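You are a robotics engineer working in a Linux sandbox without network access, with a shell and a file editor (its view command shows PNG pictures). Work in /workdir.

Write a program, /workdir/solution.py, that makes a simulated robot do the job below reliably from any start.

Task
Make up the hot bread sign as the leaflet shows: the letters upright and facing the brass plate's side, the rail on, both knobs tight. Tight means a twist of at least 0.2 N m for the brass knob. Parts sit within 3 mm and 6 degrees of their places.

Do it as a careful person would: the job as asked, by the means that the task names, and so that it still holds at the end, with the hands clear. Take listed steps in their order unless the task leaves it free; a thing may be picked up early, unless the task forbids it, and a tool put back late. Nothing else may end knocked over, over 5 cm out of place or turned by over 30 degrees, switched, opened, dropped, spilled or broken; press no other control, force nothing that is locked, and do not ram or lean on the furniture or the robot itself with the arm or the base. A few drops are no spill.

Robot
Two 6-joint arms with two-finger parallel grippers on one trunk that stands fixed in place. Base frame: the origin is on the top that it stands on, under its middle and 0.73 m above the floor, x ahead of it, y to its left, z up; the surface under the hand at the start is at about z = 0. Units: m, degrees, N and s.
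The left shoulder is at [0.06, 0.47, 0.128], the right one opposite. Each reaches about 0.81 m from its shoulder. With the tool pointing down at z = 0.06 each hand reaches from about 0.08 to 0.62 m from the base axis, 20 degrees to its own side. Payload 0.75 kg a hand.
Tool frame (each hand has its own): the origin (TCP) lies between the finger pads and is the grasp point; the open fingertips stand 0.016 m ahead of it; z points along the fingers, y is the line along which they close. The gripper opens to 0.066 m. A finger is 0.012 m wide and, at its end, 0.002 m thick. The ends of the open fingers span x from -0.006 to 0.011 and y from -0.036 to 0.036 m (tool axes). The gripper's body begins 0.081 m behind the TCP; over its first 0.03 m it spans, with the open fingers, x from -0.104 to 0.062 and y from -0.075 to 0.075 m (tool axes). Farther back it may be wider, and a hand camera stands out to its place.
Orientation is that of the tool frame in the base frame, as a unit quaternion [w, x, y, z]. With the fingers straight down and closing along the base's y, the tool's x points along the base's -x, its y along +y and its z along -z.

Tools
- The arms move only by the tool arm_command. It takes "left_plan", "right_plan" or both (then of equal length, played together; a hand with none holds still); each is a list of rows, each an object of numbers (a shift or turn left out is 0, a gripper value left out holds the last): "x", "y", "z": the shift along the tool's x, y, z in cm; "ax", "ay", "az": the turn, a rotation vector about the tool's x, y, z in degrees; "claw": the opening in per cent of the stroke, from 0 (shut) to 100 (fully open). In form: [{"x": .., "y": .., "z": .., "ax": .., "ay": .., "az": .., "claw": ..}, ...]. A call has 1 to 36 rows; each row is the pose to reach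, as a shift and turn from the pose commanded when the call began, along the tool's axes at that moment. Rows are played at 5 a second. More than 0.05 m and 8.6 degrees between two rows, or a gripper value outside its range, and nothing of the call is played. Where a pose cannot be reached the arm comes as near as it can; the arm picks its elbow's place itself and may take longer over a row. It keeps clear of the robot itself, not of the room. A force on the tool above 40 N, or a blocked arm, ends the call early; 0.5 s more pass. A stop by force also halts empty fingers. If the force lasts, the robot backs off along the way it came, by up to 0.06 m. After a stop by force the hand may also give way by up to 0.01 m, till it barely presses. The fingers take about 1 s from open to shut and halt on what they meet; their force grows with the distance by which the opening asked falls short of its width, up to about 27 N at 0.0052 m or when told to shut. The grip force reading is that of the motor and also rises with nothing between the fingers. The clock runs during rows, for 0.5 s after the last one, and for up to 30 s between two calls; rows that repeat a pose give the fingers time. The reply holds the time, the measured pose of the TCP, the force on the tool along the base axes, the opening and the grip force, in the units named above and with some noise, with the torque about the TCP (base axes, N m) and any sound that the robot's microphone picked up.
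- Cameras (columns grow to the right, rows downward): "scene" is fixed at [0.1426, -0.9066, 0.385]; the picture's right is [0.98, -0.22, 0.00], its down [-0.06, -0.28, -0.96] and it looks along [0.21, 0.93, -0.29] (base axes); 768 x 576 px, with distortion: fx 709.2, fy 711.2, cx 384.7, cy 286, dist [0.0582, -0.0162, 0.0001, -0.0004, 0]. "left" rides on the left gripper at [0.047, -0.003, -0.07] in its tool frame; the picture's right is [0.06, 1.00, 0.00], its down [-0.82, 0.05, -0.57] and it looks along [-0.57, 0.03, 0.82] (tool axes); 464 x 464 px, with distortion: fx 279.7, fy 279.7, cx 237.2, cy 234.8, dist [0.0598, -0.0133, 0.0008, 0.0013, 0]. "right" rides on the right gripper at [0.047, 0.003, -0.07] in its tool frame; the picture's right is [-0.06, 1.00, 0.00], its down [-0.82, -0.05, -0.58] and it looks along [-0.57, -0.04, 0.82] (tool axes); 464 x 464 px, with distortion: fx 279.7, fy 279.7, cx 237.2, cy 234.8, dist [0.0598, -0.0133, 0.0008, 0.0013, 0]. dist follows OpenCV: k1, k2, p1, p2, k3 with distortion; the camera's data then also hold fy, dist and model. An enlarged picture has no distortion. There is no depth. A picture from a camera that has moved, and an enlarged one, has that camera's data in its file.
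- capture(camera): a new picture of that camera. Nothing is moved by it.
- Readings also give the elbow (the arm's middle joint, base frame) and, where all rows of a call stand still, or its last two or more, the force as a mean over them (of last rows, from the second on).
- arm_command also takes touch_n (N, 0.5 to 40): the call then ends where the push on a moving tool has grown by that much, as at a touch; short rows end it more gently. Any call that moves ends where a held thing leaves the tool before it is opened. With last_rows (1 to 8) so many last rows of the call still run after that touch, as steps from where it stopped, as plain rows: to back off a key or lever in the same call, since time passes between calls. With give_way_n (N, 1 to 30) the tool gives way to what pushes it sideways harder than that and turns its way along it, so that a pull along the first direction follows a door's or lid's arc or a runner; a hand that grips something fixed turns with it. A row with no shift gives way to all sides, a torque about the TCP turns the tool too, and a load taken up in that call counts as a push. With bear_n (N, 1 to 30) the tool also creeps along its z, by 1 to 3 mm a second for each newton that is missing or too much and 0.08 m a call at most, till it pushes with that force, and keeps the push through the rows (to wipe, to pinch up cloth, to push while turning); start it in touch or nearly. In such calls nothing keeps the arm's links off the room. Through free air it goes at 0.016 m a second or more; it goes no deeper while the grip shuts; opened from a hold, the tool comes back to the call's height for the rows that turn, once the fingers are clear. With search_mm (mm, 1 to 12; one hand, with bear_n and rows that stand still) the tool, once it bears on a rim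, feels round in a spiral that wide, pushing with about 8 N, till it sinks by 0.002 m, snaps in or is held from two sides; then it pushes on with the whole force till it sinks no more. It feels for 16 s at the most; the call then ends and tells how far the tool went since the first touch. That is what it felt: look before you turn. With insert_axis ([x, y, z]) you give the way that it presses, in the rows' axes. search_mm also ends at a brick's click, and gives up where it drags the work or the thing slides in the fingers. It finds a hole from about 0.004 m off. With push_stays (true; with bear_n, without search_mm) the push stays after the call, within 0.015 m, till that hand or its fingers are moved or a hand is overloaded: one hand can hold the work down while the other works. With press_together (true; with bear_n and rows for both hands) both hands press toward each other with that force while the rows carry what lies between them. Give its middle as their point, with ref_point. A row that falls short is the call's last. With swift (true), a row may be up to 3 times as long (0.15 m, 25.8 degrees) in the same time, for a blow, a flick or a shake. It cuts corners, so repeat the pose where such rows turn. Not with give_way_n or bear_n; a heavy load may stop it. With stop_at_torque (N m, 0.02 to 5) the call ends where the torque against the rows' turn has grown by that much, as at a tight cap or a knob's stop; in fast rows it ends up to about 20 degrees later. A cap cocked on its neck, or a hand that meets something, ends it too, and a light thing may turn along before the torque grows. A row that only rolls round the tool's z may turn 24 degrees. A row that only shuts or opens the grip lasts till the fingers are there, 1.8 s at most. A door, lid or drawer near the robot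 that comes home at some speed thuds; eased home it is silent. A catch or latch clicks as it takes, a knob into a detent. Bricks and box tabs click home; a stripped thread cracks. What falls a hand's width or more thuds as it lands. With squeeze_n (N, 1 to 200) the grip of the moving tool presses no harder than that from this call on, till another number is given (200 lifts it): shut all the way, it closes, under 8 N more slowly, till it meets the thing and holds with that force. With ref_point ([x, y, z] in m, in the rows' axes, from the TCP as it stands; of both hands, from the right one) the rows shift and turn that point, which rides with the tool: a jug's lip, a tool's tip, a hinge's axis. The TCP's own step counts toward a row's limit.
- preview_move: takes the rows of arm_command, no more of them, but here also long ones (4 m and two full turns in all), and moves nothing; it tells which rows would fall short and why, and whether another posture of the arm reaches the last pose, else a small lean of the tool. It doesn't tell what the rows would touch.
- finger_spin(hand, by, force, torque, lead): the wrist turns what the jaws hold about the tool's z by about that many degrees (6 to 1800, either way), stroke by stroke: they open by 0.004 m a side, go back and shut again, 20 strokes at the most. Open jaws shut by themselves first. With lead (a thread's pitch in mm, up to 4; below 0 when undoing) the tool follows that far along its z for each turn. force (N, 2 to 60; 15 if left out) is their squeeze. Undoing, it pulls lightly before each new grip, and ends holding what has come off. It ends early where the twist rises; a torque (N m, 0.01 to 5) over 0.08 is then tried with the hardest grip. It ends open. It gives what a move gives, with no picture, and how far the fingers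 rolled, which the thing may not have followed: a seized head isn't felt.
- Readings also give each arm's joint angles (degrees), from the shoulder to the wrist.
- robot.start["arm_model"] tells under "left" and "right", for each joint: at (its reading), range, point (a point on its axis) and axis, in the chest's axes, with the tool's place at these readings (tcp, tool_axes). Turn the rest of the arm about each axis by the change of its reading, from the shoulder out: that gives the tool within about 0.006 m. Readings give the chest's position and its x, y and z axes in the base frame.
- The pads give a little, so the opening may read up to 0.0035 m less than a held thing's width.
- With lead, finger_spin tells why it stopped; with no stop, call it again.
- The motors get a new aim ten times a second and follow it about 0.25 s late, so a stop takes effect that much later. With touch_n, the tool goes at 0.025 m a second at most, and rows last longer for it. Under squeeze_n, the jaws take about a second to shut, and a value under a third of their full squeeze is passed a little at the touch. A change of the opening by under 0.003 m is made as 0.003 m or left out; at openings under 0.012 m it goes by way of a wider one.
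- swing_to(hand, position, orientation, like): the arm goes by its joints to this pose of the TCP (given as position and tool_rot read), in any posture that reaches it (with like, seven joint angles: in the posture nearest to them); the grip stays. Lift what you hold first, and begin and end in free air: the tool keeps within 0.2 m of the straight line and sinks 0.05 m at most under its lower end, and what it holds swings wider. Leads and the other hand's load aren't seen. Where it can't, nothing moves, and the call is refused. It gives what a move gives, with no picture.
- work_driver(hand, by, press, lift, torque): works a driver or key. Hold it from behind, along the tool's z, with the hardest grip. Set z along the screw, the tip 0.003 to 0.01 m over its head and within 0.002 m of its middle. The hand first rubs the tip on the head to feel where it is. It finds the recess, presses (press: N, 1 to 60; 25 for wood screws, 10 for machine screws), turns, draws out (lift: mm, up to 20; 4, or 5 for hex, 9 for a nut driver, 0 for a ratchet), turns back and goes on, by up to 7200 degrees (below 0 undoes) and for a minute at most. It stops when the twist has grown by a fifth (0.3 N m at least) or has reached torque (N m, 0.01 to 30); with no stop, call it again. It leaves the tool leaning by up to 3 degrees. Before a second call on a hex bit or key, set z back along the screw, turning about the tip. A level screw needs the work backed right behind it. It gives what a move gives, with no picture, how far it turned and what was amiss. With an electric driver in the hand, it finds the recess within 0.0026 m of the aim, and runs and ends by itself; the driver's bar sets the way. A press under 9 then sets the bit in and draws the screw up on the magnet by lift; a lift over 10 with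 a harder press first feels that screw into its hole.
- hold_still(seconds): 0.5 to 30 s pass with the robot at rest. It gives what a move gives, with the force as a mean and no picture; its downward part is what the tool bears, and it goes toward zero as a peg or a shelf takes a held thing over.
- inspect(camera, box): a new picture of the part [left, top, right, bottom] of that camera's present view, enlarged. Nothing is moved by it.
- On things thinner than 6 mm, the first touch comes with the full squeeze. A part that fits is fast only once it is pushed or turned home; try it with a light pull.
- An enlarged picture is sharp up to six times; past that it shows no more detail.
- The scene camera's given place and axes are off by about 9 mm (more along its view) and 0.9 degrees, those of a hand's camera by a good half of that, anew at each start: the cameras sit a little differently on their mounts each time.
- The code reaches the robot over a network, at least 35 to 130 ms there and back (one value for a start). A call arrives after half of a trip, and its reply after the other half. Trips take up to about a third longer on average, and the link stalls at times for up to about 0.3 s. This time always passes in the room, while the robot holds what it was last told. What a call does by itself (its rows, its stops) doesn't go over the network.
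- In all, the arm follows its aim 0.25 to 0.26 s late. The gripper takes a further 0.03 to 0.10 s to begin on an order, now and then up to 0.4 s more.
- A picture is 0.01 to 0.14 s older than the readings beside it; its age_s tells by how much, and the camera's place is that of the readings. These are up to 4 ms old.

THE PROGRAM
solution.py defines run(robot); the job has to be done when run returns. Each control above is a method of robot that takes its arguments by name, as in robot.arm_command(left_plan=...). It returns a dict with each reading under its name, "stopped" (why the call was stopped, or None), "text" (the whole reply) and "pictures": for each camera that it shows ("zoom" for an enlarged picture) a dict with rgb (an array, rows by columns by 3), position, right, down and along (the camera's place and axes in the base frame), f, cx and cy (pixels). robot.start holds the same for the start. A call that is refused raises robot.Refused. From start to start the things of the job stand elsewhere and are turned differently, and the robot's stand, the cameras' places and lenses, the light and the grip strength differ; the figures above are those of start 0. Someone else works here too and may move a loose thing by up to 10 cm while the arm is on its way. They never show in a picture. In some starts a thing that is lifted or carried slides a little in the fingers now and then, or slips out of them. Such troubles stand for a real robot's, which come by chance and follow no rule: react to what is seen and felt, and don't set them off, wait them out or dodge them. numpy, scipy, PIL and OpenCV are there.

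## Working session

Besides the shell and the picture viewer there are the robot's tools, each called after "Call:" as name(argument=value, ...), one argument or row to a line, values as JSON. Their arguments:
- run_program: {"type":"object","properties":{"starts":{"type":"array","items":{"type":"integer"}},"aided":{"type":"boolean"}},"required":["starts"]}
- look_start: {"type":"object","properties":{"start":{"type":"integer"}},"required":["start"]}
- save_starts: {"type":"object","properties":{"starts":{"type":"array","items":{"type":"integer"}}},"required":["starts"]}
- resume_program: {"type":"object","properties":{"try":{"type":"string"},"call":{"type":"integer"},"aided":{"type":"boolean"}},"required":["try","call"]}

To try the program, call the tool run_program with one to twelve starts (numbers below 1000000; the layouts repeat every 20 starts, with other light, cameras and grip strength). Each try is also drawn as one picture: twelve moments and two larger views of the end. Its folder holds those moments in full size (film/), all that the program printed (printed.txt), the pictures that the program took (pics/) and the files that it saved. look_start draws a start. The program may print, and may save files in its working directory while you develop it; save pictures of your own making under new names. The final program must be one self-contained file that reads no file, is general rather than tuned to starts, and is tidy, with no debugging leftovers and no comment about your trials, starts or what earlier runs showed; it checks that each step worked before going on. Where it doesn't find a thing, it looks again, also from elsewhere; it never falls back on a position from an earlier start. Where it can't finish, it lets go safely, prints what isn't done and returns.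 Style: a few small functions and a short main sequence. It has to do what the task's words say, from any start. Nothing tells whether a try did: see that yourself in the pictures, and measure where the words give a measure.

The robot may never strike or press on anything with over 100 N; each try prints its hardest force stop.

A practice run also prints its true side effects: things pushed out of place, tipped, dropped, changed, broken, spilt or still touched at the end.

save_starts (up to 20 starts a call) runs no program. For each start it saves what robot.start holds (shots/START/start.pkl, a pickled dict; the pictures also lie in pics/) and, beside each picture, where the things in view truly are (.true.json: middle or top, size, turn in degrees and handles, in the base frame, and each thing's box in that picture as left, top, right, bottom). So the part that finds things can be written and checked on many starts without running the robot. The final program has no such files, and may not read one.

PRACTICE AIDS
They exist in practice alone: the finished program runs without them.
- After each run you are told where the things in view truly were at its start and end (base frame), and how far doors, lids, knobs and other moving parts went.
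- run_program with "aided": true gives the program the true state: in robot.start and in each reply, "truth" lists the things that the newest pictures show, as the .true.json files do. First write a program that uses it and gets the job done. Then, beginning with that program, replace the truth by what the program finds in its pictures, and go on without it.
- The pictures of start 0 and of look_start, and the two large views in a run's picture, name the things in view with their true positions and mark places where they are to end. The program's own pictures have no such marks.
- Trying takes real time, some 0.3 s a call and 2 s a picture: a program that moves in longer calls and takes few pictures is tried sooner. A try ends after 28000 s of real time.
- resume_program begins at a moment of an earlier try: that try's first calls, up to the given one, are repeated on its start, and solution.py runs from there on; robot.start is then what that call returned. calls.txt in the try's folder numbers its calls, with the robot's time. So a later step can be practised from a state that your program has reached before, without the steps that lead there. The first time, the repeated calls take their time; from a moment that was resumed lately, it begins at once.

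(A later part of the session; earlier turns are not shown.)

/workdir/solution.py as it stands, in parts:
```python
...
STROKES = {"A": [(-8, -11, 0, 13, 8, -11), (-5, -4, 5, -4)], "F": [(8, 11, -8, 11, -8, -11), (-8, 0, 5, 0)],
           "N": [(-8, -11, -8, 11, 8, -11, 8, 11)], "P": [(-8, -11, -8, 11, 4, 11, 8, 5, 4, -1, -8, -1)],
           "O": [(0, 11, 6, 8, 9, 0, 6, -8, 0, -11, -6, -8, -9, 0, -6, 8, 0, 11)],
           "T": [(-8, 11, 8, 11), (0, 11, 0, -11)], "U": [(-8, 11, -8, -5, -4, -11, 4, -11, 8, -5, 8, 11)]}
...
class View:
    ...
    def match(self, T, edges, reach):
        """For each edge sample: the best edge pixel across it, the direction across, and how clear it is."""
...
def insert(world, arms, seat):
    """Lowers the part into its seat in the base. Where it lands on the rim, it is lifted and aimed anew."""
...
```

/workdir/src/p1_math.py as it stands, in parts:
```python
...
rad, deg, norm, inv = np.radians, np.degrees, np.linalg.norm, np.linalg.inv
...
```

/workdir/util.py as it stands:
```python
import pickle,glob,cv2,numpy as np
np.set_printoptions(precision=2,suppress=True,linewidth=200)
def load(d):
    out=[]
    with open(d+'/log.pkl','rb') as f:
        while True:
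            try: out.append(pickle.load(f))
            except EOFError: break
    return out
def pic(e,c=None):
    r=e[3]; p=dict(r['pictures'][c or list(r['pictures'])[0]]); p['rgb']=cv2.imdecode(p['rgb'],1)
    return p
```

Call:
run_program(
  starts=[0,20,60,100,120,113,121],
  aided=true,
)

```text
start 0: the program ran to its end; ended at 1283 s after 947 calls; force stops 0; side effects: hs u is still touched; picture: runs/022_start0/film.png
truly, at the start (base frame, m): sign base middle [0.291, 0.0, 0.048], turned -84.0 degrees; letter e tile middle [0.231, 0.373, 0.035], turned -67.0 degrees; letter q tile middle [0.249, 0.33, 0.035], turned -67.0 degrees; letter t tile middle [0.286, 0.396, 0.055], turned -67.0 degrees; letter n tile middle [0.304, 0.354, 0.055], turned -67.0 degrees; letter u tile middle [0.227, -0.301, 0.035], turned -85.0 degrees; letter p tile middle [0.231, -0.347, 0.035], turned -85.0 degrees; letter o tile middle [0.287, -0.296, 0.055], turned -85.0 degrees; letter e tile middle [0.29, -0.342, 0.055], turned -85.0 degrees; accented letter a tile middle [0.294, -0.388, 0.055], turned -85.0 degrees; sign rail middle [0.438, -0.003, 0.026], turned -89.0 degrees; brass knob middle [0.512, 0.215, 0.013], turned -165.0 degrees; brass knob middle [0.52, -0.387, 0.013], turned -123.0 degrees; letter r tile middle [0.234, -0.393, 0.035], turned -85.0 degrees; letter block middle [0.261, -0.345, 0.018], turned -85.0 degrees; letter f tile middle [0.322, 0.312, 0.055], turned -67.0 degrees
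truly, at the end (base frame, m): sign base middle [0.291, 0.0, 0.048], turned -84.0 degrees; letter e tile middle [0.103, -0.047, 0.005], turned 162.0 degrees; letter q tile middle [0.249, 0.33, 0.035], turned -67.0 degrees; letter t tile middle [0.113, 0.046, 0.005], turned -166.0 degrees; letter n tile middle [0.304, 0.354, 0.055], turned -67.0 degrees; letter u tile middle [0.12, 0.012, 0.093], turned -172.0 degrees; letter p tile middle [0.231, -0.347, 0.035], turned -85.0 degrees; letter o tile middle [0.287, -0.296, 0.055], turned -85.0 degrees; letter e tile middle [0.291, -0.342, 0.055], turned -85.0 degrees; accented letter a tile middle [0.294, -0.388, 0.055], turned -85.0 degrees; sign rail middle [0.438, -0.003, 0.026], turned -89.0 degrees; brass knob middle [0.512, 0.215, 0.013], turned -165.0 degrees; brass knob middle [0.52, -0.387, 0.013], turned -123.0 degrees; letter f tile middle [0.322, 0.311, 0.055], turned -67.0 degrees; letter block middle [0.277, 0.342, 0.018], turned -67.0 degrees; letter a tile middle [0.267, 0.288, 0.035], turned -67.0 degrees

start 20: the program ran to its end; ended at 1106 s after 853 calls; force stops 0; side effects: none; picture: runs/022_start20/film.png
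truly, at the start (base frame, m): sign base middle [0.291, 0.0, 0.048], turned -84.0 degrees; letter e tile middle [0.231, 0.373, 0.035], turned -67.0 degrees; letter q tile middle [0.249, 0.33, 0.035], turned -67.0 degrees; letter t tile middle [0.286, 0.396, 0.055], turned -67.0 degrees; letter n tile middle [0.304, 0.354, 0.055], turned -67.0 degrees; letter u tile middle [0.227, -0.301, 0.035], turned -85.0 degrees; letter p tile middle [0.23, -0.347, 0.035], turned -85.0 degrees; letter o tile middle [0.286, -0.296, 0.055], turned -85.0 degrees; letter e tile middle [0.29, -0.342, 0.055], turned -85.0 degrees; accented letter a tile middle [0.294, -0.388, 0.055], turned -85.0 degrees; sign rail middle [0.438, -0.004, 0.026], turned -89.0 degrees; brass knob middle [0.512, 0.215, 0.013], turned -165.0 degrees; brass knob middle [0.52, -0.388, 0.013], turned -123.0 degrees; letter f tile middle [0.322, 0.311, 0.055], turned -67.0 degrees; letter block middle [0.261, -0.345, 0.018], turned -85.0 degrees; letter r tile middle [0.234, -0.393, 0.035], turned -85.0 degrees
truly, at the end (base frame, m): sign base middle [0.291, 0.0, 0.048], turned -84.0 degrees; letter e tile middle [0.124, 0.012, 0.005], turned 149.0 degrees; letter q tile middle [0.25, 0.33, 0.035], turned -67.0 degrees; letter t tile middle [0.187, 0.039, 0.029], turned -173.0 degrees; letter n tile middle [0.305, 0.353, 0.055], turned -67.0 degrees; letter u tile middle [0.227, -0.301, 0.035], turned -85.0 degrees; letter p tile middle [0.205, -0.116, 0.029], turned 160.0 degrees; letter o tile middle [0.287, -0.296, 0.055], turned -85.0 degrees; letter e tile middle [0.291, -0.342, 0.055], turned -85.0 degrees; accented letter a tile middle [0.294, -0.388, 0.055], turned -85.0 degrees; sign rail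 middle [0.438, -0.004, 0.026], turned -89.0 degrees; brass knob middle [0.512, 0.215, 0.013], turned -165.0 degrees; brass knob middle [0.52, -0.388, 0.013], turned -123.0 degrees; letter block middle [0.261, -0.344, 0.018], turned -85.0 degrees; rail rest middle [0.438, -0.004, 0.009], turned -89.0 degrees; letter r tile middle [0.235, -0.393, 0.035], turned -85.0 degrees

start 60: the program ran to its end; ended at 1268 s after 949 calls; force stops 0; side effects: hs u is still touched; picture: runs/022_start60/film.png
truly, at the start (base frame, m): sign base middle [0.291, 0.0, 0.048], turned -84.0 degrees; letter e tile middle [0.231, 0.373, 0.035], turned -67.0 degrees; letter q tile middle [0.249, 0.33, 0.035], turned -67.0 degrees; letter t tile middle [0.286, 0.396, 0.055], turned -67.0 degrees; letter n tile middle [0.304, 0.354, 0.055], turned -67.0 degrees; letter u tile middle [0.227, -0.301, 0.035], turned -85.0 degrees; letter p tile middle [0.23, -0.347, 0.035], turned -85.0 degrees; letter o tile middle [0.286, -0.296, 0.055], turned -85.0 degrees; letter e tile middle [0.29, -0.342, 0.055], turned -85.0 degrees; accented letter a tile middle [0.294, -0.388, 0.055], turned -85.0 degrees; sign rail middle [0.438, -0.004, 0.026], turned -89.0 degrees; brass knob middle [0.512, 0.215, 0.013], turned -165.0 degrees; brass knob middle [0.52, -0.388, 0.013], turned -123.0 degrees; letter r tile middle [0.234, -0.393, 0.035], turned -85.0 degrees; letter block middle [0.261, -0.345, 0.018], turned -85.0 degrees; letter f tile middle [0.322, 0.311, 0.055], turned -67.0 degrees
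truly, at the end (base frame, m): sign base middle [0.291, 0.0, 0.048], turned -84.0 degrees; letter e tile middle [0.231, 0.373, 0.035], turned -67.0 degrees; letter q tile middle [0.249, 0.33, 0.035], turned -67.0 degrees; letter t tile middle [0.198, 0.014, 0.029], turned 148.0 degrees; letter n tile middle [0.068, -0.001, 0.005], turned 175.0 degrees; letter u tile middle [0.252, -0.478, 0.285], turned 179.0 degrees; letter p tile middle [0.231, -0.347, 0.035], turned -85.0 degrees; letter o tile middle [0.287, -0.296, 0.055], turned -85.0 degrees; letter e tile middle [0.291, -0.342, 0.055], turned -85.0 degrees; accented letter a tile middle [0.294, -0.388, 0.055], turned -85.0 degrees; sign rail middle [0.438, -0.004, 0.026], turned -89.0 degrees; brass knob middle [0.52, -0.388, 0.013], turned -123.0 degrees; rail rest middle [0.438, -0.004, 0.009], turned -89.0 degrees; letter r tile middle [0.235, -0.393, 0.035], turned -85.0 degrees; letter a tile middle [0.267, 0.288, 0.035], turned -67.0 degrees; letter block middle [0.261, -0.345, 0.018], turned -86.0 degrees

start 100: the program ran to its end; ended at 1704 s after 1254 calls; force stops 0; side effects: hs u is still touched; picture: runs/022_start100/film.png
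truly, at the start (base frame, m): sign base middle [0.291, 0.0, 0.048], turned -84.0 degrees; letter e tile middle [0.231, 0.373, 0.035], turned -67.0 degrees; letter q tile middle [0.249, 0.33, 0.035], turned -67.0 degrees; letter t tile middle [0.286, 0.396, 0.055], turned -67.0 degrees; letter n tile middle [0.304, 0.354, 0.055], turned -67.0 degrees; letter u tile middle [0.227, -0.301, 0.035], turned -85.0 degrees; letter p tile middle [0.231, -0.347, 0.035], turned -85.0 degrees; letter o tile middle [0.287, -0.296, 0.055], turned -85.0 degrees; letter e tile middle [0.29, -0.342, 0.055], turned -85.0 degrees; accented letter a tile middle [0.294, -0.388, 0.055], turned -85.0 degrees; sign rail middle [0.438, -0.003, 0.026], turned -89.0 degrees; brass knob middle [0.512, 0.215, 0.013], turned -165.0 degrees; brass knob middle [0.52, -0.387, 0.013], turned -123.0 degrees; rail rest middle [0.438, -0.003, 0.009], turned -89.0 degrees; letter r tile middle [0.234, -0.393, 0.035], turned -85.0 degrees; letter block middle [0.261, -0.345, 0.018], turned -85.0 degrees
truly, at the end (base frame, m): sign base middle [0.291, 0.0, 0.048], turned -84.0 degrees; letter e tile middle [0.231, 0.373, 0.035], turned -67.0 degrees; letter q tile middle [0.249, 0.33, 0.035], turned -67.0 degrees; letter t tile middle [0.286, 0.396, 0.055], turned -67.0 degrees; letter n tile middle [0.195, -0.007, 0.029], turned 167.0 degrees; letter u tile middle [0.256, -0.48, 0.276], turned 179.0 degrees; letter p tile middle [0.097, -0.114, 0.005], turned 174.0 degrees; letter o tile middle [0.287, -0.296, 0.055], turned -85.0 degrees; letter e tile middle [0.29, -0.342, 0.055], turned -85.0 degrees; accented letter a tile middle [0.294, -0.388, 0.055], turned -85.0 degrees; sign rail middle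 [0.438, -0.003, 0.026], turned -89.0 degrees; brass knob middle [0.512, 0.215, 0.013], turned -165.0 degrees; brass knob middle [0.52, -0.387, 0.013], turned -123.0 degrees; rail rest middle [0.438, -0.003, 0.009], turned -89.0 degrees; letter r tile middle [0.235, -0.393, 0.035], turned -85.0 degrees; letter a tile middle [0.267, 0.288, 0.035], turned -67.0 degrees

start 120: the program crashed; ended at 876 s after 671 calls; force stops 1, the hardest at 40 N; side effects: hs u is still touched; picture: runs/022_start120/film.png
truly, at the start (base frame, m): sign base middle [0.291, 0.0, 0.048], turned -84.0 degrees; letter e tile middle [0.231, 0.373, 0.035], turned -67.0 degrees; letter q tile middle [0.249, 0.33, 0.035], turned -67.0 degrees; letter t tile middle [0.286, 0.396, 0.055], turned -67.0 degrees; letter n tile middle [0.304, 0.354, 0.055], turned -67.0 degrees; letter u tile middle [0.227, -0.301, 0.035], turned -85.0 degrees; letter p tile middle [0.231, -0.347, 0.035], turned -85.0 degrees; letter o tile middle [0.287, -0.296, 0.055], turned -85.0 degrees; letter e tile middle [0.29, -0.342, 0.055], turned -85.0 degrees; accented letter a tile middle [0.294, -0.388, 0.055], turned -85.0 degrees; sign rail middle [0.438, -0.003, 0.026], turned -89.0 degrees; brass knob middle [0.512, 0.215, 0.013], turned -165.0 degrees; brass knob middle [0.52, -0.387, 0.013], turned -123.0 degrees; letter block middle [0.261, -0.345, 0.018], turned -85.0 degrees; rail rest middle [0.438, -0.003, 0.009], turned -89.0 degrees; letter r tile middle [0.234, -0.393, 0.035], turned -85.0 degrees
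truly, at the end (base frame, m): sign base middle [0.291, 0.0, 0.048], turned -84.0 degrees; letter e tile middle [0.231, 0.373, 0.035], turned -67.0 degrees; letter q tile middle [0.249, 0.33, 0.035], turned -67.0 degrees; letter t tile middle [0.286, 0.396, 0.055], turned -67.0 degrees; letter n tile middle [0.304, 0.354, 0.055], turned -67.0 degrees; letter u tile middle [0.213, 0.098, 0.05], turned -179.0 degrees; letter p tile middle [0.23, -0.347, 0.035], turned -85.0 degrees; letter o tile middle [0.286, -0.296, 0.055], turned -85.0 degrees; letter e tile middle [0.29, -0.342, 0.055], turned -85.0 degrees; accented letter a tile middle [0.294, -0.388, 0.055], turned -85.0 degrees; sign rail middle [0.438, -0.003, 0.026], turned -89.0 degrees; brass knob middle [0.512, 0.215, 0.013], turned -165.0 degrees; brass knob middle [0.52, -0.387, 0.013], turned -123.0 degrees; letter a tile middle [0.267, 0.288, 0.035], turned -67.0 degrees; letter f tile middle [0.322, 0.312, 0.055], turned -67.0 degrees; rail rest middle [0.438, -0.003, 0.009], turned -89.0 degrees
Traceback (most recent call last):
  File "solution.py", line 1704, in run
    try: _run(DEV['robot'])
         ~~~~^^^^^^^^^^^^^^
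  File "solution.py", line 1592, in run
    if k % 2: rig.lift(arms, shift(z=8), 4, **GENTLY); rig.lift(arms, shift(z=-9), 2, **GENTLY)
                                                       ~~~~~~~~^^^^^^^^^^^^^^^^^^^^^^^^^^^^^^^^
  File "solution.py", line 620, in lift
    self.glide({arm: by @ arm.tip() for arm in arms}, step, **options)
    ~~~~~~~~~~^^^^^^^^^^^^^^^^^^^^^^^^^^^^^^^^^^^^^^^^^^^^^^^^^^^^^^^^
  File "solution.py", line 612, in glide
    self.follow({arm: [arm.joints(between(arm.tip(), T, (k + 1) / count)) for k in range(count)]
    ~~~~~~~~~~~^^^^^^^^^^^^^^^^^^^^^^^^^^^^^^^^^^^^^^^^^^^^^^^^^^^^^^^^^^^^^^^^^^^^^^^^^^^^^^^^^
  File "solution.py", line 1643, in follow
    try: _follow(self, *a, **k)
         ~~~~~~~^^^^^^^^^^^^^^^
  File "solution.py", line 606, in follow
    raise Trouble(f"the arm fell short: {stopped}")
<run_path>.Trouble: the arm fell short: stopped in row 3 (right hand): the force on the tool passed its limit at 40 N (the readings are from after the stop); the commanded pose is now the measured one

start 113: the program ran to its end; ended at 1137 s after 873 calls; force stops 0; side effects: hs u is still touched; picture: runs/022_start113/film.png
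truly, at the start (base frame, m): sign base middle [0.271, -0.029, 0.048], turned -96.0 degrees; letter e tile middle [0.243, 0.362, 0.035], turned -75.0 degrees; letter q tile middle [0.255, 0.318, 0.035], turned -75.0 degrees; letter t tile middle [0.301, 0.378, 0.055], turned -75.0 degrees; letter n tile middle [0.313, 0.334, 0.055], turned -75.0 degrees; letter u tile middle [0.254, -0.306, 0.035], turned -86.0 degrees; letter p tile middle [0.258, -0.352, 0.035], turned -86.0 degrees; letter o tile middle [0.314, -0.301, 0.055], turned -86.0 degrees; letter e tile middle [0.318, -0.347, 0.055], turned -86.0 degrees; accented letter a tile middle [0.321, -0.393, 0.055], turned -86.0 degrees; sign rail middle [0.478, -0.026, 0.026], turned -91.0 degrees; brass knob middle [0.552, 0.267, 0.013], turned -41.0 degrees; brass knob middle [0.407, -0.187, 0.013], turned -156.0 degrees; rail rest middle [0.455, 0.0, 0.009], turned -96.0 degrees; letter f tile middle [0.325, 0.289, 0.055], turned -75.0 degrees; letter a tile middle [0.267, 0.273, 0.035], turned -75.0 degrees
truly, at the end (base frame, m): sign base middle [0.271, -0.029, 0.048], turned -96.0 degrees; letter e tile middle [0.119, 0.024, 0.029], turned -174.0 degrees; letter q tile middle [0.255, 0.318, 0.035], turned -75.0 degrees; letter t tile middle [0.301, 0.378, 0.055], turned -75.0 degrees; letter n tile middle [0.313, 0.334, 0.055], turned -75.0 degrees; letter u tile middle [0.167, -0.005, 0.095], turned 175.0 degrees; letter p tile middle [0.143, -0.034, 0.005], turned 127.0 degrees; letter o tile middle [0.314, -0.301, 0.055], turned -85.0 degrees; letter e tile middle [0.318, -0.347, 0.055], turned -85.0 degrees; accented letter a tile middle [0.321, -0.393, 0.055], turned -85.0 degrees; sign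 rail middle [0.478, -0.026, 0.026], turned -91.0 degrees; brass knob middle [0.552, 0.267, 0.013], turned -41.0 degrees; brass knob middle [0.407, -0.187, 0.013], turned -156.0 degrees; rail rest middle [0.455, 0.0, 0.009], turned -96.0 degrees; letter a tile middle [0.267, 0.273, 0.035], turned -75.0 degrees; letter f tile middle [0.325, 0.289, 0.055], turned -75.0 degrees

start 121: the program ran to its end; ended at 1586 s after 1184 calls; force stops 0; side effects: none; picture: runs/022_start121/film.png
truly, at the start (base frame, m): sign base middle [0.266, 0.045, 0.048], turned -74.0 degrees; letter e tile middle [0.357, 0.423, 0.035], turned -90.0 degrees; letter q tile middle [0.357, 0.377, 0.035], turned -90.0 degrees; letter t tile middle [0.417, 0.423, 0.055], turned -90.0 degrees; letter n tile middle [0.417, 0.377, 0.055], turned -90.0 degrees; letter u tile middle [0.18, -0.256, 0.035], turned -81.0 degrees; letter p tile middle [0.187, -0.302, 0.035], turned -81.0 degrees; letter o tile middle [0.239, -0.247, 0.055], turned -81.0 degrees; letter e tile middle [0.246, -0.293, 0.055], turned -81.0 degrees; accented letter a tile middle [0.253, -0.338, 0.055], turned -81.0 degrees; sign rail middle [0.436, 0.031, 0.026], turned -99.0 degrees; brass knob middle [0.181, 0.416, 0.013], turned 164.0 degrees; brass knob middle [0.512, -0.254, 0.013], turned -27.0 degrees; letter block middle [0.217, -0.297, 0.018], turned -81.0 degrees; letter r tile middle [0.194, -0.347, 0.035], turned -81.0 degrees; rail rest middle [0.436, 0.031, 0.009], turned -99.0 degrees
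truly, at the end (base frame, m): sign base middle [0.267, 0.045, 0.048], turned -74.0 degrees; letter e tile middle [0.357, 0.423, 0.035], turned -90.0 degrees; letter q tile middle [0.357, 0.377, 0.035], turned -90.0 degrees; letter t tile middle [0.417, 0.423, 0.055], turned -90.0 degrees; letter n tile middle [0.174, -0.004, 0.029], turned -149.0 degrees; letter u tile middle [0.211, 0.066, 0.029], turned 125.0 degrees; letter p tile middle [0.236, -0.05, 0.029], turned 167.0 degrees; letter o tile middle [0.24, -0.247, 0.055], turned -81.0 degrees; letter e tile middle [0.247, -0.293, 0.055], turned -81.0 degrees; accented letter a tile middle [0.253, -0.338, 0.055], turned -81.0 degrees; sign rail middle [0.436, 0.031, 0.026], turned -99.0 degrees; brass knob middle [0.181, 0.416, 0.013], turned 164.0 degrees; brass knob middle [0.512, -0.254, 0.013], turned -27.0 degrees; rail rest middle [0.436, 0.031, 0.009], turned -99.0 degrees; letter block middle [0.217, -0.297, 0.018], turned -81.0 degrees; letter r tile middle [0.194, -0.347, 0.035], turned -81.0 degrees
```

```bash
cd /workdir && cat > /tmp/c.py <<'E'
import glob,re,numpy as np,cv2,sys
sys.path.insert(0,'/workdir')
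import solution as S
L=[]
for d in sorted(glob.glob('runs/022_*')):
    stuck=False
    for l in open(d+'/dev.txt'):
        m=re.match(r'(\d+) TRIAL (\S) (\d+) (\[.*?\]) (\S+) (\d) (\[.*?\]) (\d+)',l)
        if m:
            if not stuck: L.append([d[14:],int(m[1]),m[2],int(m[3]),eval(m[4]),float(m[5]),int(m[6]),eval(m[7]),int(m[8]),''])
            stuck=bool(int(m[6]))
        m=re.match(r'\d+ FREE (\w+) (\[.*?\])',l)
        if m:
            stuck=eval(m[2])[2]>31
            if len(L[-1][-1])<6: L[-1][-1]+=m[1][0] if stuck else m[1][0].upper()
L=[x for x in L if 0.006<x[5]<0.009]
print(len(L),sum(x[6] for x in L))
for sq in(200,10): print(sq,sum(x[3]==sq for x in L),sum(x[6] for x in L if x[3]==sq))
for x in L:
    if x[6]: print(*x)
ims=[]
for let in 'UNEPT':
    im=np.full((600,340,3),255,np.uint8); px=lambda x,z:(int(170+x*10),int(590-z*10))
    cv2.rectangle(im,px(-16,0),px(16,58),(0,0,0),1)
    for s in S.STROKES[let]: cv2.polylines(im,[np.array([px(s[i],s[i+1]+28.5) for i in range(0,len(s),2)])],False,(210,210,210),42)
    for x in L:
        if x[2]==let: cv2.circle(im,px(x[4][0]+3.7,x[4][2]-16),4 if x[6] else 2,(0,0,255) if x[6] else (0,150,0),-1)
    ims.append(im)
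cv2.imwrite('pics/m.png',np.hstack(ims)[100:450])
E
python3 /tmp/c.py | head -70
```

```text
877 35
200 589 28
10 288 7
0 611 U 200 [-3.8, 0.5, 47.5] 0.0078 1 [0.0, 1.0, 4.0] 0 dsrdsd
0 721 U 10 [-3.2, -0.3, 46.7] 0.0078 1 [0.0, 2.0, 6.0] 1 dsrdsd
0 763 U 10 [-3.9, 0.7, 55.0] 0.0078 1 [0.0, 3.0, 5.0] 1 dsrdsd
0 865 U 200 [-2.7, 0.4, 45.9] 0.0075 1 [-1.0, 2.0, 5.0] 1 dsrdsd
0 921 U 200 [-2.7, -0.0, 46.8] 0.0078 1 [-1.0, 3.0, 4.0] 1 dsrds
100 401 U 200 [-3.1, -0.4, 49.3] 0.0076 1 [0.0, 4.0, 5.0] 1 dsrdS
100 419 U 200 [-3.9, -0.6, 46.6] 0.0078 1 [1.0, 4.0, 7.0] 1 dsrdsd
100 474 U 200 [-3.1, 0.3, 46.6] 0.0076 1 [0.0, 2.0, 4.0] 0 dsrdsd
100 556 U 200 [-3.7, 0.4, 55.9] 0.0076 1 [0.0, 4.0, 7.0] 2 dsrdsd
100 598 U 200 [-3.2, 0.2, 51.0] 0.0076 1 [-1.0, 4.0, 6.0] 0 dsrdsd
100 736 U 10 [-4.0, 0.3, 45.9] 0.0078 1 [0.0, 3.0, 5.0] 1 dsrdS
100 820 U 10 [-3.7, 0.4, 56.0] 0.0073 1 [-1.0, 2.0, 5.0] 2 dsrdsd
100 911 U 10 [-3.1, 0.7, 51.9] 0.0078 1 [-1.0, 2.0, 5.0] 0 dsrdS
100 1242 N 200 [-4.0, -0.9, 49.1] 0.0078 1 [1.0, 3.0, 6.0] 2 D
113 162 E 200 [-0.6, -0.3, 45.6] 0.0078 1 [0.0, 3.0, 6.0] 3 D
113 214 E 200 [-2.3, 0.1, 45.5] 0.0078 1 [1.0, 2.0, 5.0] 2 D
113 768 U 200 [-4.2, 0.2, 48.9] 0.0076 1 [1.0, 2.0, 5.0] 0 dsrdsd
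113 836 U 200 [-3.8, -0.1, 50.2] 0.0076 1 [-1.0, 1.0, 5.0] 0 Dsrdsd
120 82 U 200 [-3.4, -0.4, 50.3] 0.0075 1 [-2.0, 3.0, 5.0] 2 dsrdsd
120 442 U 200 [-2.7, -1.3, 57.6] 0.0082 1 [-1.0, 3.0, 3.0] 4 dsrdsd
120 558 U 200 [-3.5, -1.2, 47.3] 0.0075 1 [0.0, 2.0, 5.0] 0 dsrdsd
121 81 U 200 [-3.5, -0.4, 51.0] 0.0075 1 [1.0, 4.0, 6.0] 0 dsrdsd
121 281 U 10 [-1.7, -1.2, 53.6] 0.0077 1 [1.0, 2.0, 7.0] 0 dS
121 312 U 200 [-1.4, -1.4, 50.2] 0.0075 1 [2.0, 3.0, 5.0] 1 dsR
121 335 U 200 [-1.8, -0.2, 50.8] 0.0075 1 [0.0, 0.0, 4.0] 1 dS
121 376 U 200 [-1.3, -0.3, 50.6] 0.0075 1 [2.0, 3.0, 5.0] 2 dS
121 461 U 200 [-1.0, 0.0, 52.5] 0.0075 1 [2.0, 5.0, 7.0] 2 D
121 517 U 200 [-1.3, 0.5, 50.1] 0.0077 1 [0.0, 0.0, 6.0] 1 D
121 725 N 200 [-3.4, -0.8, 52.9] 0.0077 1 [-1.0, 3.0, 3.0] 1 D
121 767 N 200 [-2.9, -1.0, 49.9] 0.0078 1 [-2.0, 4.0, 5.0] 1 D
60 156 N 10 [-3.8, -0.6, 55.7] 0.008 1 [0.0, 2.0, 5.0] 1 D
60 403 U 200 [-2.7, -0.5, 48.6] 0.0076 1 [0.0, 3.0, 6.0] 1 dsrdsd
60 465 U 200 [-3.0, 0.2, 52.2] 0.0078 1 [0.0, 2.0, 5.0] 2 dsrD
60 520 U 200 [-2.4, -0.2, 49.6] 0.0076 1 [1.0, 3.0, 7.0] 1 dsrdsd
60 602 U 200 [-2.6, 0.2, 53.6] 0.0077 1 [1.0, 4.0, 5.0] 1 dsrds
```

View /workdir/pics/m.png

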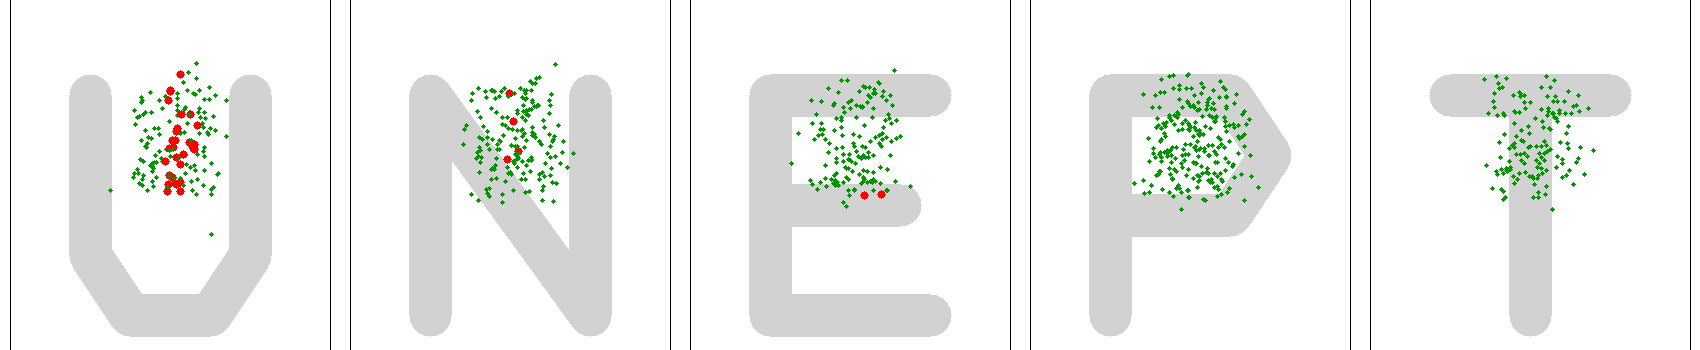

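```bash
cd /workdir && grep -h twists runs/021_start127/dev.txt runs/021_start117/dev.txt| cut -c1-200; awk '$1>=640 && $1<=745' runs/021_start127/dev.txt | cut -c1-170 | grep -v REPLY | head -50; python3 - <<'E'
from util import *
for n,c,kw,r in load('runs/021_start127'):
    if 642<=n<=663 and r and 'right_plan' in kw:
        t=[(list((np.array(t['centre'])*1000).round(1).tolist()),t['yaw'],t['tilt']) for t in r.get('truth',[]) if 'base' in t['name'] or 'knob' in t['name'] and t['centre'][2]>.05]
        print(n,(np.array(r['right_position'])*1000).round(1),r['right_force'],r['right_wrist_torque'],r['right_width'],r['right_grasp_force'],r['right_joint angles'][-1],t)
E
```

```text
508 twists False [-2, 2, 1, 6, 9, 5, 6, 8, 10, 8, 2, 3, 3, 1] 0.0251
530 twists False [1, 3, 4, 1, 7, 1, 3, 13, 4, 6, 6, 3, 1, 3, -1] 0.0248
553 twists False [11, 6, 5, 10, -1, 3, 5, 4, 0, -1, 3, 4, 4, 6] 0.0246
576 twists False [2, 3, 4, 2, 0, -2, 1, 9, 8, 5, 6, -3, 9, 4] 0.0246
597 twists False [-2, 2, -1, 11, 8, 7, 7, 4, 8, -2, 1, 0, -1, 0] 0.0246
619 twists False [6, 7, 7, 3, 1, 0, 0, 1, 8, 7, 3, 7, 5, 1] 0.0251
641 twists False [-5, 0, 2, 7, 3, 7, 4, 5, 2, 5, 2, 0, -1, 1] 0.0251
636 twists False [3, 9, 3, -1, 4, 7, 11, 8, -1, 4, -4, 13, 13, 14, 11, 13] 0.0247
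662 twists False [14, 14, 11, 11, 14, 8, 6, 4, -3, 2, 0, -4, 8, -3, 15, 6, 12] 0.0243
681 twists False [6, 7, 5, 7, 6, 2, 11, 11, 6, -3, 5, 4, 3, 2] 0.0247
701 twists False [9, 6, 17, 9, -2, 9, 4, -3, 7, 10, -3, -3, 8, 7, 9] 0.0251
720 twists False [9, 9, 9, 6, 10, -2, 5, 5, 1, 0, -3, 4, 5, 4] 0.0247
742 twists False [0, 11, 2, -1, 2, 9, 7, 13, 2, -2, 4, 4, 2, 8] 0.0243
761 twists False [8, 9, 6, 2, 1, 5, 3, -1, -3, -4, 6, 5, -4, 8] 0.0247
773 twists True [35, 55, 54, 49] 0.0251
827 twists False [8, 9, 7, 3, 3, 8, 6, 2, 0, -1, 8, 11, 11, 10] 0.0243
850 twists False [4, 2, 6, -2, 4, -3, 2, 0, -1, 1, 1, 9, 14, 8, 3] 0.0247
870 twists False [6, 4, 1, 2, -1, 3, 8, 2, -3, 3, 8, 3, 10, 6] 0.0247
889 twists False [3, 10, 1, 0, 8, 3, 1, -1, 0, 8, 9, 0, 6, 8] 0.0243
908 twists False [1, -1, 11, 3, -2, 0, -1, 3, 2, 9, 7, 9, 10, 7] 0.0247
928 twists False [7, 3, 10, 0, 2, 1, 2, 0, 2, 4, 9, 10, -4, 0] 0.0247
949 twists False [-1, 10, 2, 1, 1, 2, 0, 8, 0, 1, 8, 10, 7, 13] 0.0247
958 twists True [16, 27, 39, 48] 0.0243
641 twists False [-5, 0, 2, 7, 3, 7, 4, 5, 2, 5, 2, 0, -1, 1] 0.0251
644 r sees knob 0.84/62 d[0.2 -0. -0.2] [0. 0. -0.] -> [192. 0. 84.8] [0. 0. -78.4]
645 settle 1 [array([-0.02, -0.51, 0.44])]
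661 TROUBLE the wrist was stopped: stopped in row 1 (right hand): the held thing left the tool; the commanded pose is now the measured one
667 recognise base 1 True 0.94/197 0.99/196 [192. 112. 0.] [0. 0. 93.]
670 recognise base 2 True 0.94/197 0.76/295 0.99/196 0.82/284 [191.1 104.9 -0. ] [-0. -0. -85.8]
672 l sees base 0.67/356 0.67/357 d[0.3 -1.1 0.9] [0.1 0.1 -0.1] -> [190.3 104.6 -0. ] [-0. 0. -85.8]
675 l sees base 0.66/362 0.66/364 d[0.3 -0.3 0.8] [-0.1 -0. -0.1] -> [190.4 104.4 0. ] [-0. 0. -85.8]
679 r sees knob 0.93/62 d[-0.7 -0.7 -0.4] [-0. 0. 0.1] -> [191.9 0. 84.7] [0. 0. -78.4]
679 ROUTE knob from [204.7 -86.7 84.7] [0. 0. -164.2] stops 0 to [204.7 -86.7 84.7] [0. 0. -164.2] {'right': '[0. 0. 21.] [180. 0. 90.]'} 0.0
681 r sees knob 0.84/62 d[-0.2 -0.8 -0.4] [-0.1 0. -0. ] -> [191.9 0. 84.5] [-0. 0. -78.4]
683 r sees knob 0.83/62 d[-0.2 0.3 0.4] [-0. 0. -0.] -> [191.9 0. 84.7] [-0.1 0. -78.5]
684 settle 1 [array([-0.26, -0.33, -0.68])]
686 r sees knob 0.86/62 d[-1.6 -0.2 0.3] [-0. 0. -0.1] -> [191.9 -0. 84.8] [-0. 0. 41.6]
690 settle 4 [array([0.28, 0.23, -0.01])]
697 TROUBLE the wrist was stopped: stopped in row 1 (right hand): the held thing left the tool; the commanded pose is now the measured one
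703 recognise base 1 True 0.86/203 0.87/202 [184. 124. 0.] [0. 0. 93.]
706 recognise base 2 True 0.86/203 0.87/165 0.87/202 0.94/153 [184.8 125.5 -0. ] [0. 0. -87.2]
708 l MISSES base 0.38/340 0.61/309 -> [184.8 125.5 -0. ] [0. 0. -87.2]
710 l MISSES base 0.20/384 0.63/381 -> [184.8 125.5 -0. ] [0. 0. -87.2]
713 r MISSES knob 0.03/62 -> [191.9 -0. 84.8] [-0. 0. 41.6]
715 r MISSES knob 0.12/62 -> [191.9 -0. 84.8] [-0. 0. 41.6]
717 r MISSES knob 0.08/62 -> [191.9 -0. 84.8] [-0. 0. 41.6]
722 recognise knob 1 False 0.50/70 [232. -148. 0.] [0. 0. 0.]
731 recognise knob 1 False 0.74/43 [244. -72. 0.] [0. 0. 0.]
731 recognise knob 1 False 0.60/48 [248. -72. 0.] [0. 0. 0.]
731 recognise knob 1 False 0.56/57 [252. -72. 0.] [0. 0. 0.]
740 TROUBLE the arm fell short: None
642 [215.5 -99.1 103.2] [3.1, 9.9, 0.8] [-0.32, 0.03, 0.0] 0.0382 0.0 150.5 [([190.0, 95.0, 48.0], -86.0, 0), ([205.0, -97.0, 99.0], -83.0, 0)]
643 [215.5 -98.9 103.2] [1.7, 6.0, 0.0] [-0.26, 0.05, -0.01] 0.0382 0.0 -157.5 [([190.0, 95.0, 48.0], -86.0, 0), ([205.0, -97.0, 99.0], -83.0, 0)]
645 [215.  -98.9 103.1] [3.4, 10.0, -0.8] [0.31, -0.25, 0.11] 0.0382 0.0 -157.8 [([190.0, 95.0, 48.0], -86.0, 0), ([205.0, -97.0, 99.0], -83.0, 0)]
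646 [ 215.4 -100.1  103. ] [0.5, -0.1, -0.5] [-0.16, -0.03, 0.02] 0.0248 22.7 -157.8 [([190.0, 95.0, 48.0], -86.0, 0), ([205.0, -97.0, 99.0], -83.0, 0)]
647 [ 215.4 -100.2  103.1] [3.1, 6.8, 8.2] [-0.4, 0.09, -0.05] 0.0248 23.2 -157.8 [([190.0, 95.0, 48.0], -86.0, 0), ([205.0, -97.0, 99.0], -83.0, 0)]
648 [ 215.4 -100.2  103. ] [3.6, 7.3, 9.1] [-0.36, 0.07, 0.14] 0.0248 22.3 -136.7 [([190.0, 95.0, 48.0], -86.0, 0), ([205.0, -97.0, 99.0], -104.0, 0)]
649 [ 215.4 -100.1  102.9] [4.3, 11.0, 10.0] [-0.29, 0.27, 0.14] 0.0248 23.7 -130.8 [([190.0, 95.0, 48.0], -86.0, 0), ([205.0, -97.0, 99.0], -110.0, 0)]
650 [ 215.3 -100.2  102.7] [2.4, 6.9, 5.4] [-0.31, 0.07, 0.2] 0.0251 22.4 -124.9 [([190.0, 95.0, 48.0], -86.0, 0), ([205.0, -97.0, 99.0], -111.0, 0)]
651 [ 215.3 -100.1  102.6] [2.2, 1.5, 3.2] [0.05, -0.01, 0.15] 0.0253 22.7 -118.5 [([190.0, 95.0, 48.0], -86.0, 0), ([205.0, -97.0, 99.0], -111.0, 0)]
652 [ 215.3 -100.1  102.6] [2.2, 6.9, 4.3] [-0.31, 0.04, 0.09] 0.0248 23.1 -112.3 [([190.0, 95.0, 48.0], -86.0, 0), ([205.0, -97.0, 99.0], -111.0, 0)]
653 [ 216.9 -100.5  102.7] [2.9, 3.4, 2.2] [0.33, 0.04, 0.24] 0.0251 23.2 -91.5 [([190.0, 95.0, 48.0], -86.0, 0), ([205.0, -97.0, 99.0], -117.0, 0)]
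654 [ 217.9 -101.4  102.9] [1.0, -5.5, -0.5] [0.46, -0.09, 0.04] 0.0248 22.6 -84.5 [([190.0, 95.0, 48.0], -86.0, 0), ([205.0, -97.0, 99.0], -117.0, 0)]
655 [ 220.4 -105.3  102.5] [5.2, -0.9, 4.6] [0.35, 0.05, 0.15] 0.0232 22.9 -62.8 [([190.0, 95.0, 48.0], -86.0, 0), ([205.0, -97.0, 98.0], -117.0, 0)]
656 [ 219.5 -107.2  101.6] [2.7, -4.3, 6.6] [-0.05, 0.16, 0.28] 0.015 22.8 -40.7 [([189.0, 103.0, 48.0], -86.0, 0), ([204.0, -88.0, 99.0], -117.0, 0)]
657 [ 218.4 -108.2  101.6] [0.7, -9.2, 8.2] [0.45, -0.27, 0.22] 0.0131 23.0 -34.6 [([190.0, 104.0, 48.0], -86.0, 0), ([204.0, -88.0, 99.0], -117.0, 0)]
658 [ 217.3 -108.1  101.8] [-1.1, -11.8, 7.8] [0.53, -0.16, 0.23] 0.0101 23.4 -28.4 [([190.0, 105.0, 48.0], -86.0, 0), ([205.0, -86.0, 98.0], -117.0, 0)]
659 [ 216.8 -107.9  102.1] [-1.0, -12.5, 7.5] [0.18, 0.08, 0.07] 0.0007 12.5 -22.4 [([190.0, 107.0, 48.0], -85.0, 0), ([206.0, -84.0, 98.0], -117.0, 0)]
660 [ 216.8 -107.5  102.2] [0.3, -0.8, -0.5] [0.14, 0.05, -0.05] 0.0 17.6 -17.4 [([190.0, 108.0, 48.0], -85.0, 0), ([206.0, -84.0, 99.0], -117.0, 0)]
663 [ 217.2 -107.5  102.5] [-0.2, -4.7, -3.7] [0.26, 0.02, 0.02] 0.0099 0.0 -17.3 [([190.0, 108.0, 48.0], -85.0, 0), ([206.0, -84.0, 99.0], -117.0, 0)]
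```

```bash
cd /workdir && cat > tight.py <<'E'
from util import *
import glob,sys
for d in sorted(sum((glob.glob(f'runs/{g}*') for g in sys.argv[1:]),[])):
    strokes=[]; cur=None; prev=None
    for n,c,kw,r in load(d):
        if c!='arm_command' or not r: continue
        s='left' if 'left_plan' in kw else 'right'; p=np.array(r[s+'_position'])
        K=[t for t in r['truth'] if 'knob' in t['name'] and np.linalg.norm(t['centre']-p)<.03]
        rows=kw[s+'_plan']
        if K:
            st=(n,r[s+'_joint angles'][-1],K[0]['yaw'],r[s+'_wrist_torque'][2],r[s+'_width'],r[s+'_grasp_force'],K[0]['centre'][2],s,K[0])
            if list(rows[0])==['az'] and rows[0]['az']>0 and prev:
                if cur is None: cur=[prev]; strokes.append(cur)
                cur.append(st)
            else: cur=None
            prev=st
    for S in strokes:
        dy=[(a[2]-b[2]+180)%360-180 for a,b in zip(S,S[1:])]; dq=[abs(b[1]-a[1]) for a,b in zip(S,S[1:])]
        if sum(dq)<280 or sum(dy)<sum(dq)-12:
            k0=max(0,next((k for k in range(len(dy)) if S[k+1][3]>.17 or dy[k]<dq[k]-3),len(dy))-2)
            print(d.split('start')[1],S[0][7][0],S[0][0],f"F{np.median([x[5] for x in S]):.0f} z{S[-1][6]*1000:.0f}",*[f"{dy[k]:.0f}/{dq[k]:.0f}:{S[k+1][3]*100:.0f}" for k in range(k0,min(len(dy),k0+11))])
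print(S[-1][-1])
E
python3 tight.py 021 018
```

```text
107 r 705 F33 z104 22/22:4 22/22:4
107 r 838 F33 z99 22/22:2 22/22:3 21/21:23 3/6:29
108 r 530 F33 z104 22/22:6 22/22:0
108 r 669 F33 z98 23/22:-2 22/22:2 22/22:23 5/6:33 5/6:46
109 r 432 F33 z104 22/22:4 22/22:1
114 r 737 F21 z98 8/20:26 4/6:33 0/6:27 0/7:10 2/22:16 0/6:16 0/6:20 0/6:14 1/21:25 0/6:29 0/6:0
114 r 795 F21 z98 0/21:22 0/7:-7 0/21:21 0/7:-3 1/22:1 0/22:-1
114 r 856 F21 z98 1/20:16 0/7:20 0/6:26 0/6:22 0/5:28 0/6:13 2/22:6 0/23:22 0/6:30 0/6:28 0/6:23
114 r 899 F21 z98 0/20:26 0/7:14 0/6:26 0/6:27 0/6:30 0/7:1 0/20:54 0/8:8 0/22:23 0/6:27 1/6:27
116 r 645 F33 z98 13/20:32 3/6:44 3/6:43 0/6:31
116 l 882 F33 z98 12/20:33 4/6:51 3/6:51 0/6:40
117 r 769 F33 z98 8/21:34 4/5:49 4/6:53 0/6:48
117 l 954 F33 z98 20/21:14 6/6:25 4/5:37 4/6:47
118 r 760 F33 z98 16/20:29 0/7:25 2/6:45 5/6:46
118 l 969 F33 z98 9/20:30 0/7:23 0/5:39 3/6:43
119 r 794 F26 z98 21/21:12 5/6:10 12/21:24 0/7:20 0/6:12 1/22:10 -1/21:44 0/7:27 0/6:1
119 r 832 F26 z98 2/20:28 0/6:29 0/6:12 0/6:19 0/7:10 1/21:25 0/7:5
119 r 903 F26 z98 0/20:33 0/7:28 0/6:21 0/6:9 1/22:7 0/22:25 0/7:23 0/6:17 0/7:-2 0/21:15 0/22:17
119 r 958 F26 z98 0/20:20 0/7:27 0/6:15 0/6:4 0/21:17 0/7:10 0/22:15 0/22:28 1/6:27 0/6:17 0/6:18
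119 r 1223 F26 z98 0/20:31 0/6:22 0/7:5 1/22:3 0/22:10 0/22:-4
119 r 1262 F26 z98 1/20:28 3/6:21 0/6:21 1/6:14 0/6:17 0/6:20 0/5:29 0/6:28 0/6:23
120 r 695 F33 z99 19/20:30 0/7:28 0/6:17 0/5:36
120 l 896 F33 z98 19/21:8 14/21:44 4/6:54 3/6:48 0/6:33
127 r 647 F23 z99 21/21:14 6/6:14 1/6:20 0/6:15 0/6:9 6/21:24 0/7:4 0/22:15 0/22:28 0/6:22 0/6:23
127 r 692 F23 z99 0/21:13 0/22:14 1/22:14
{'name': 'brass knob', 'centre': [0.199, -0.083, 0.099], 'size': [0.026, 0.026, 0.026], 'yaw': -118.0, 'tilt': 0, 'foot_top_z': [0.086, 0.112]}
```

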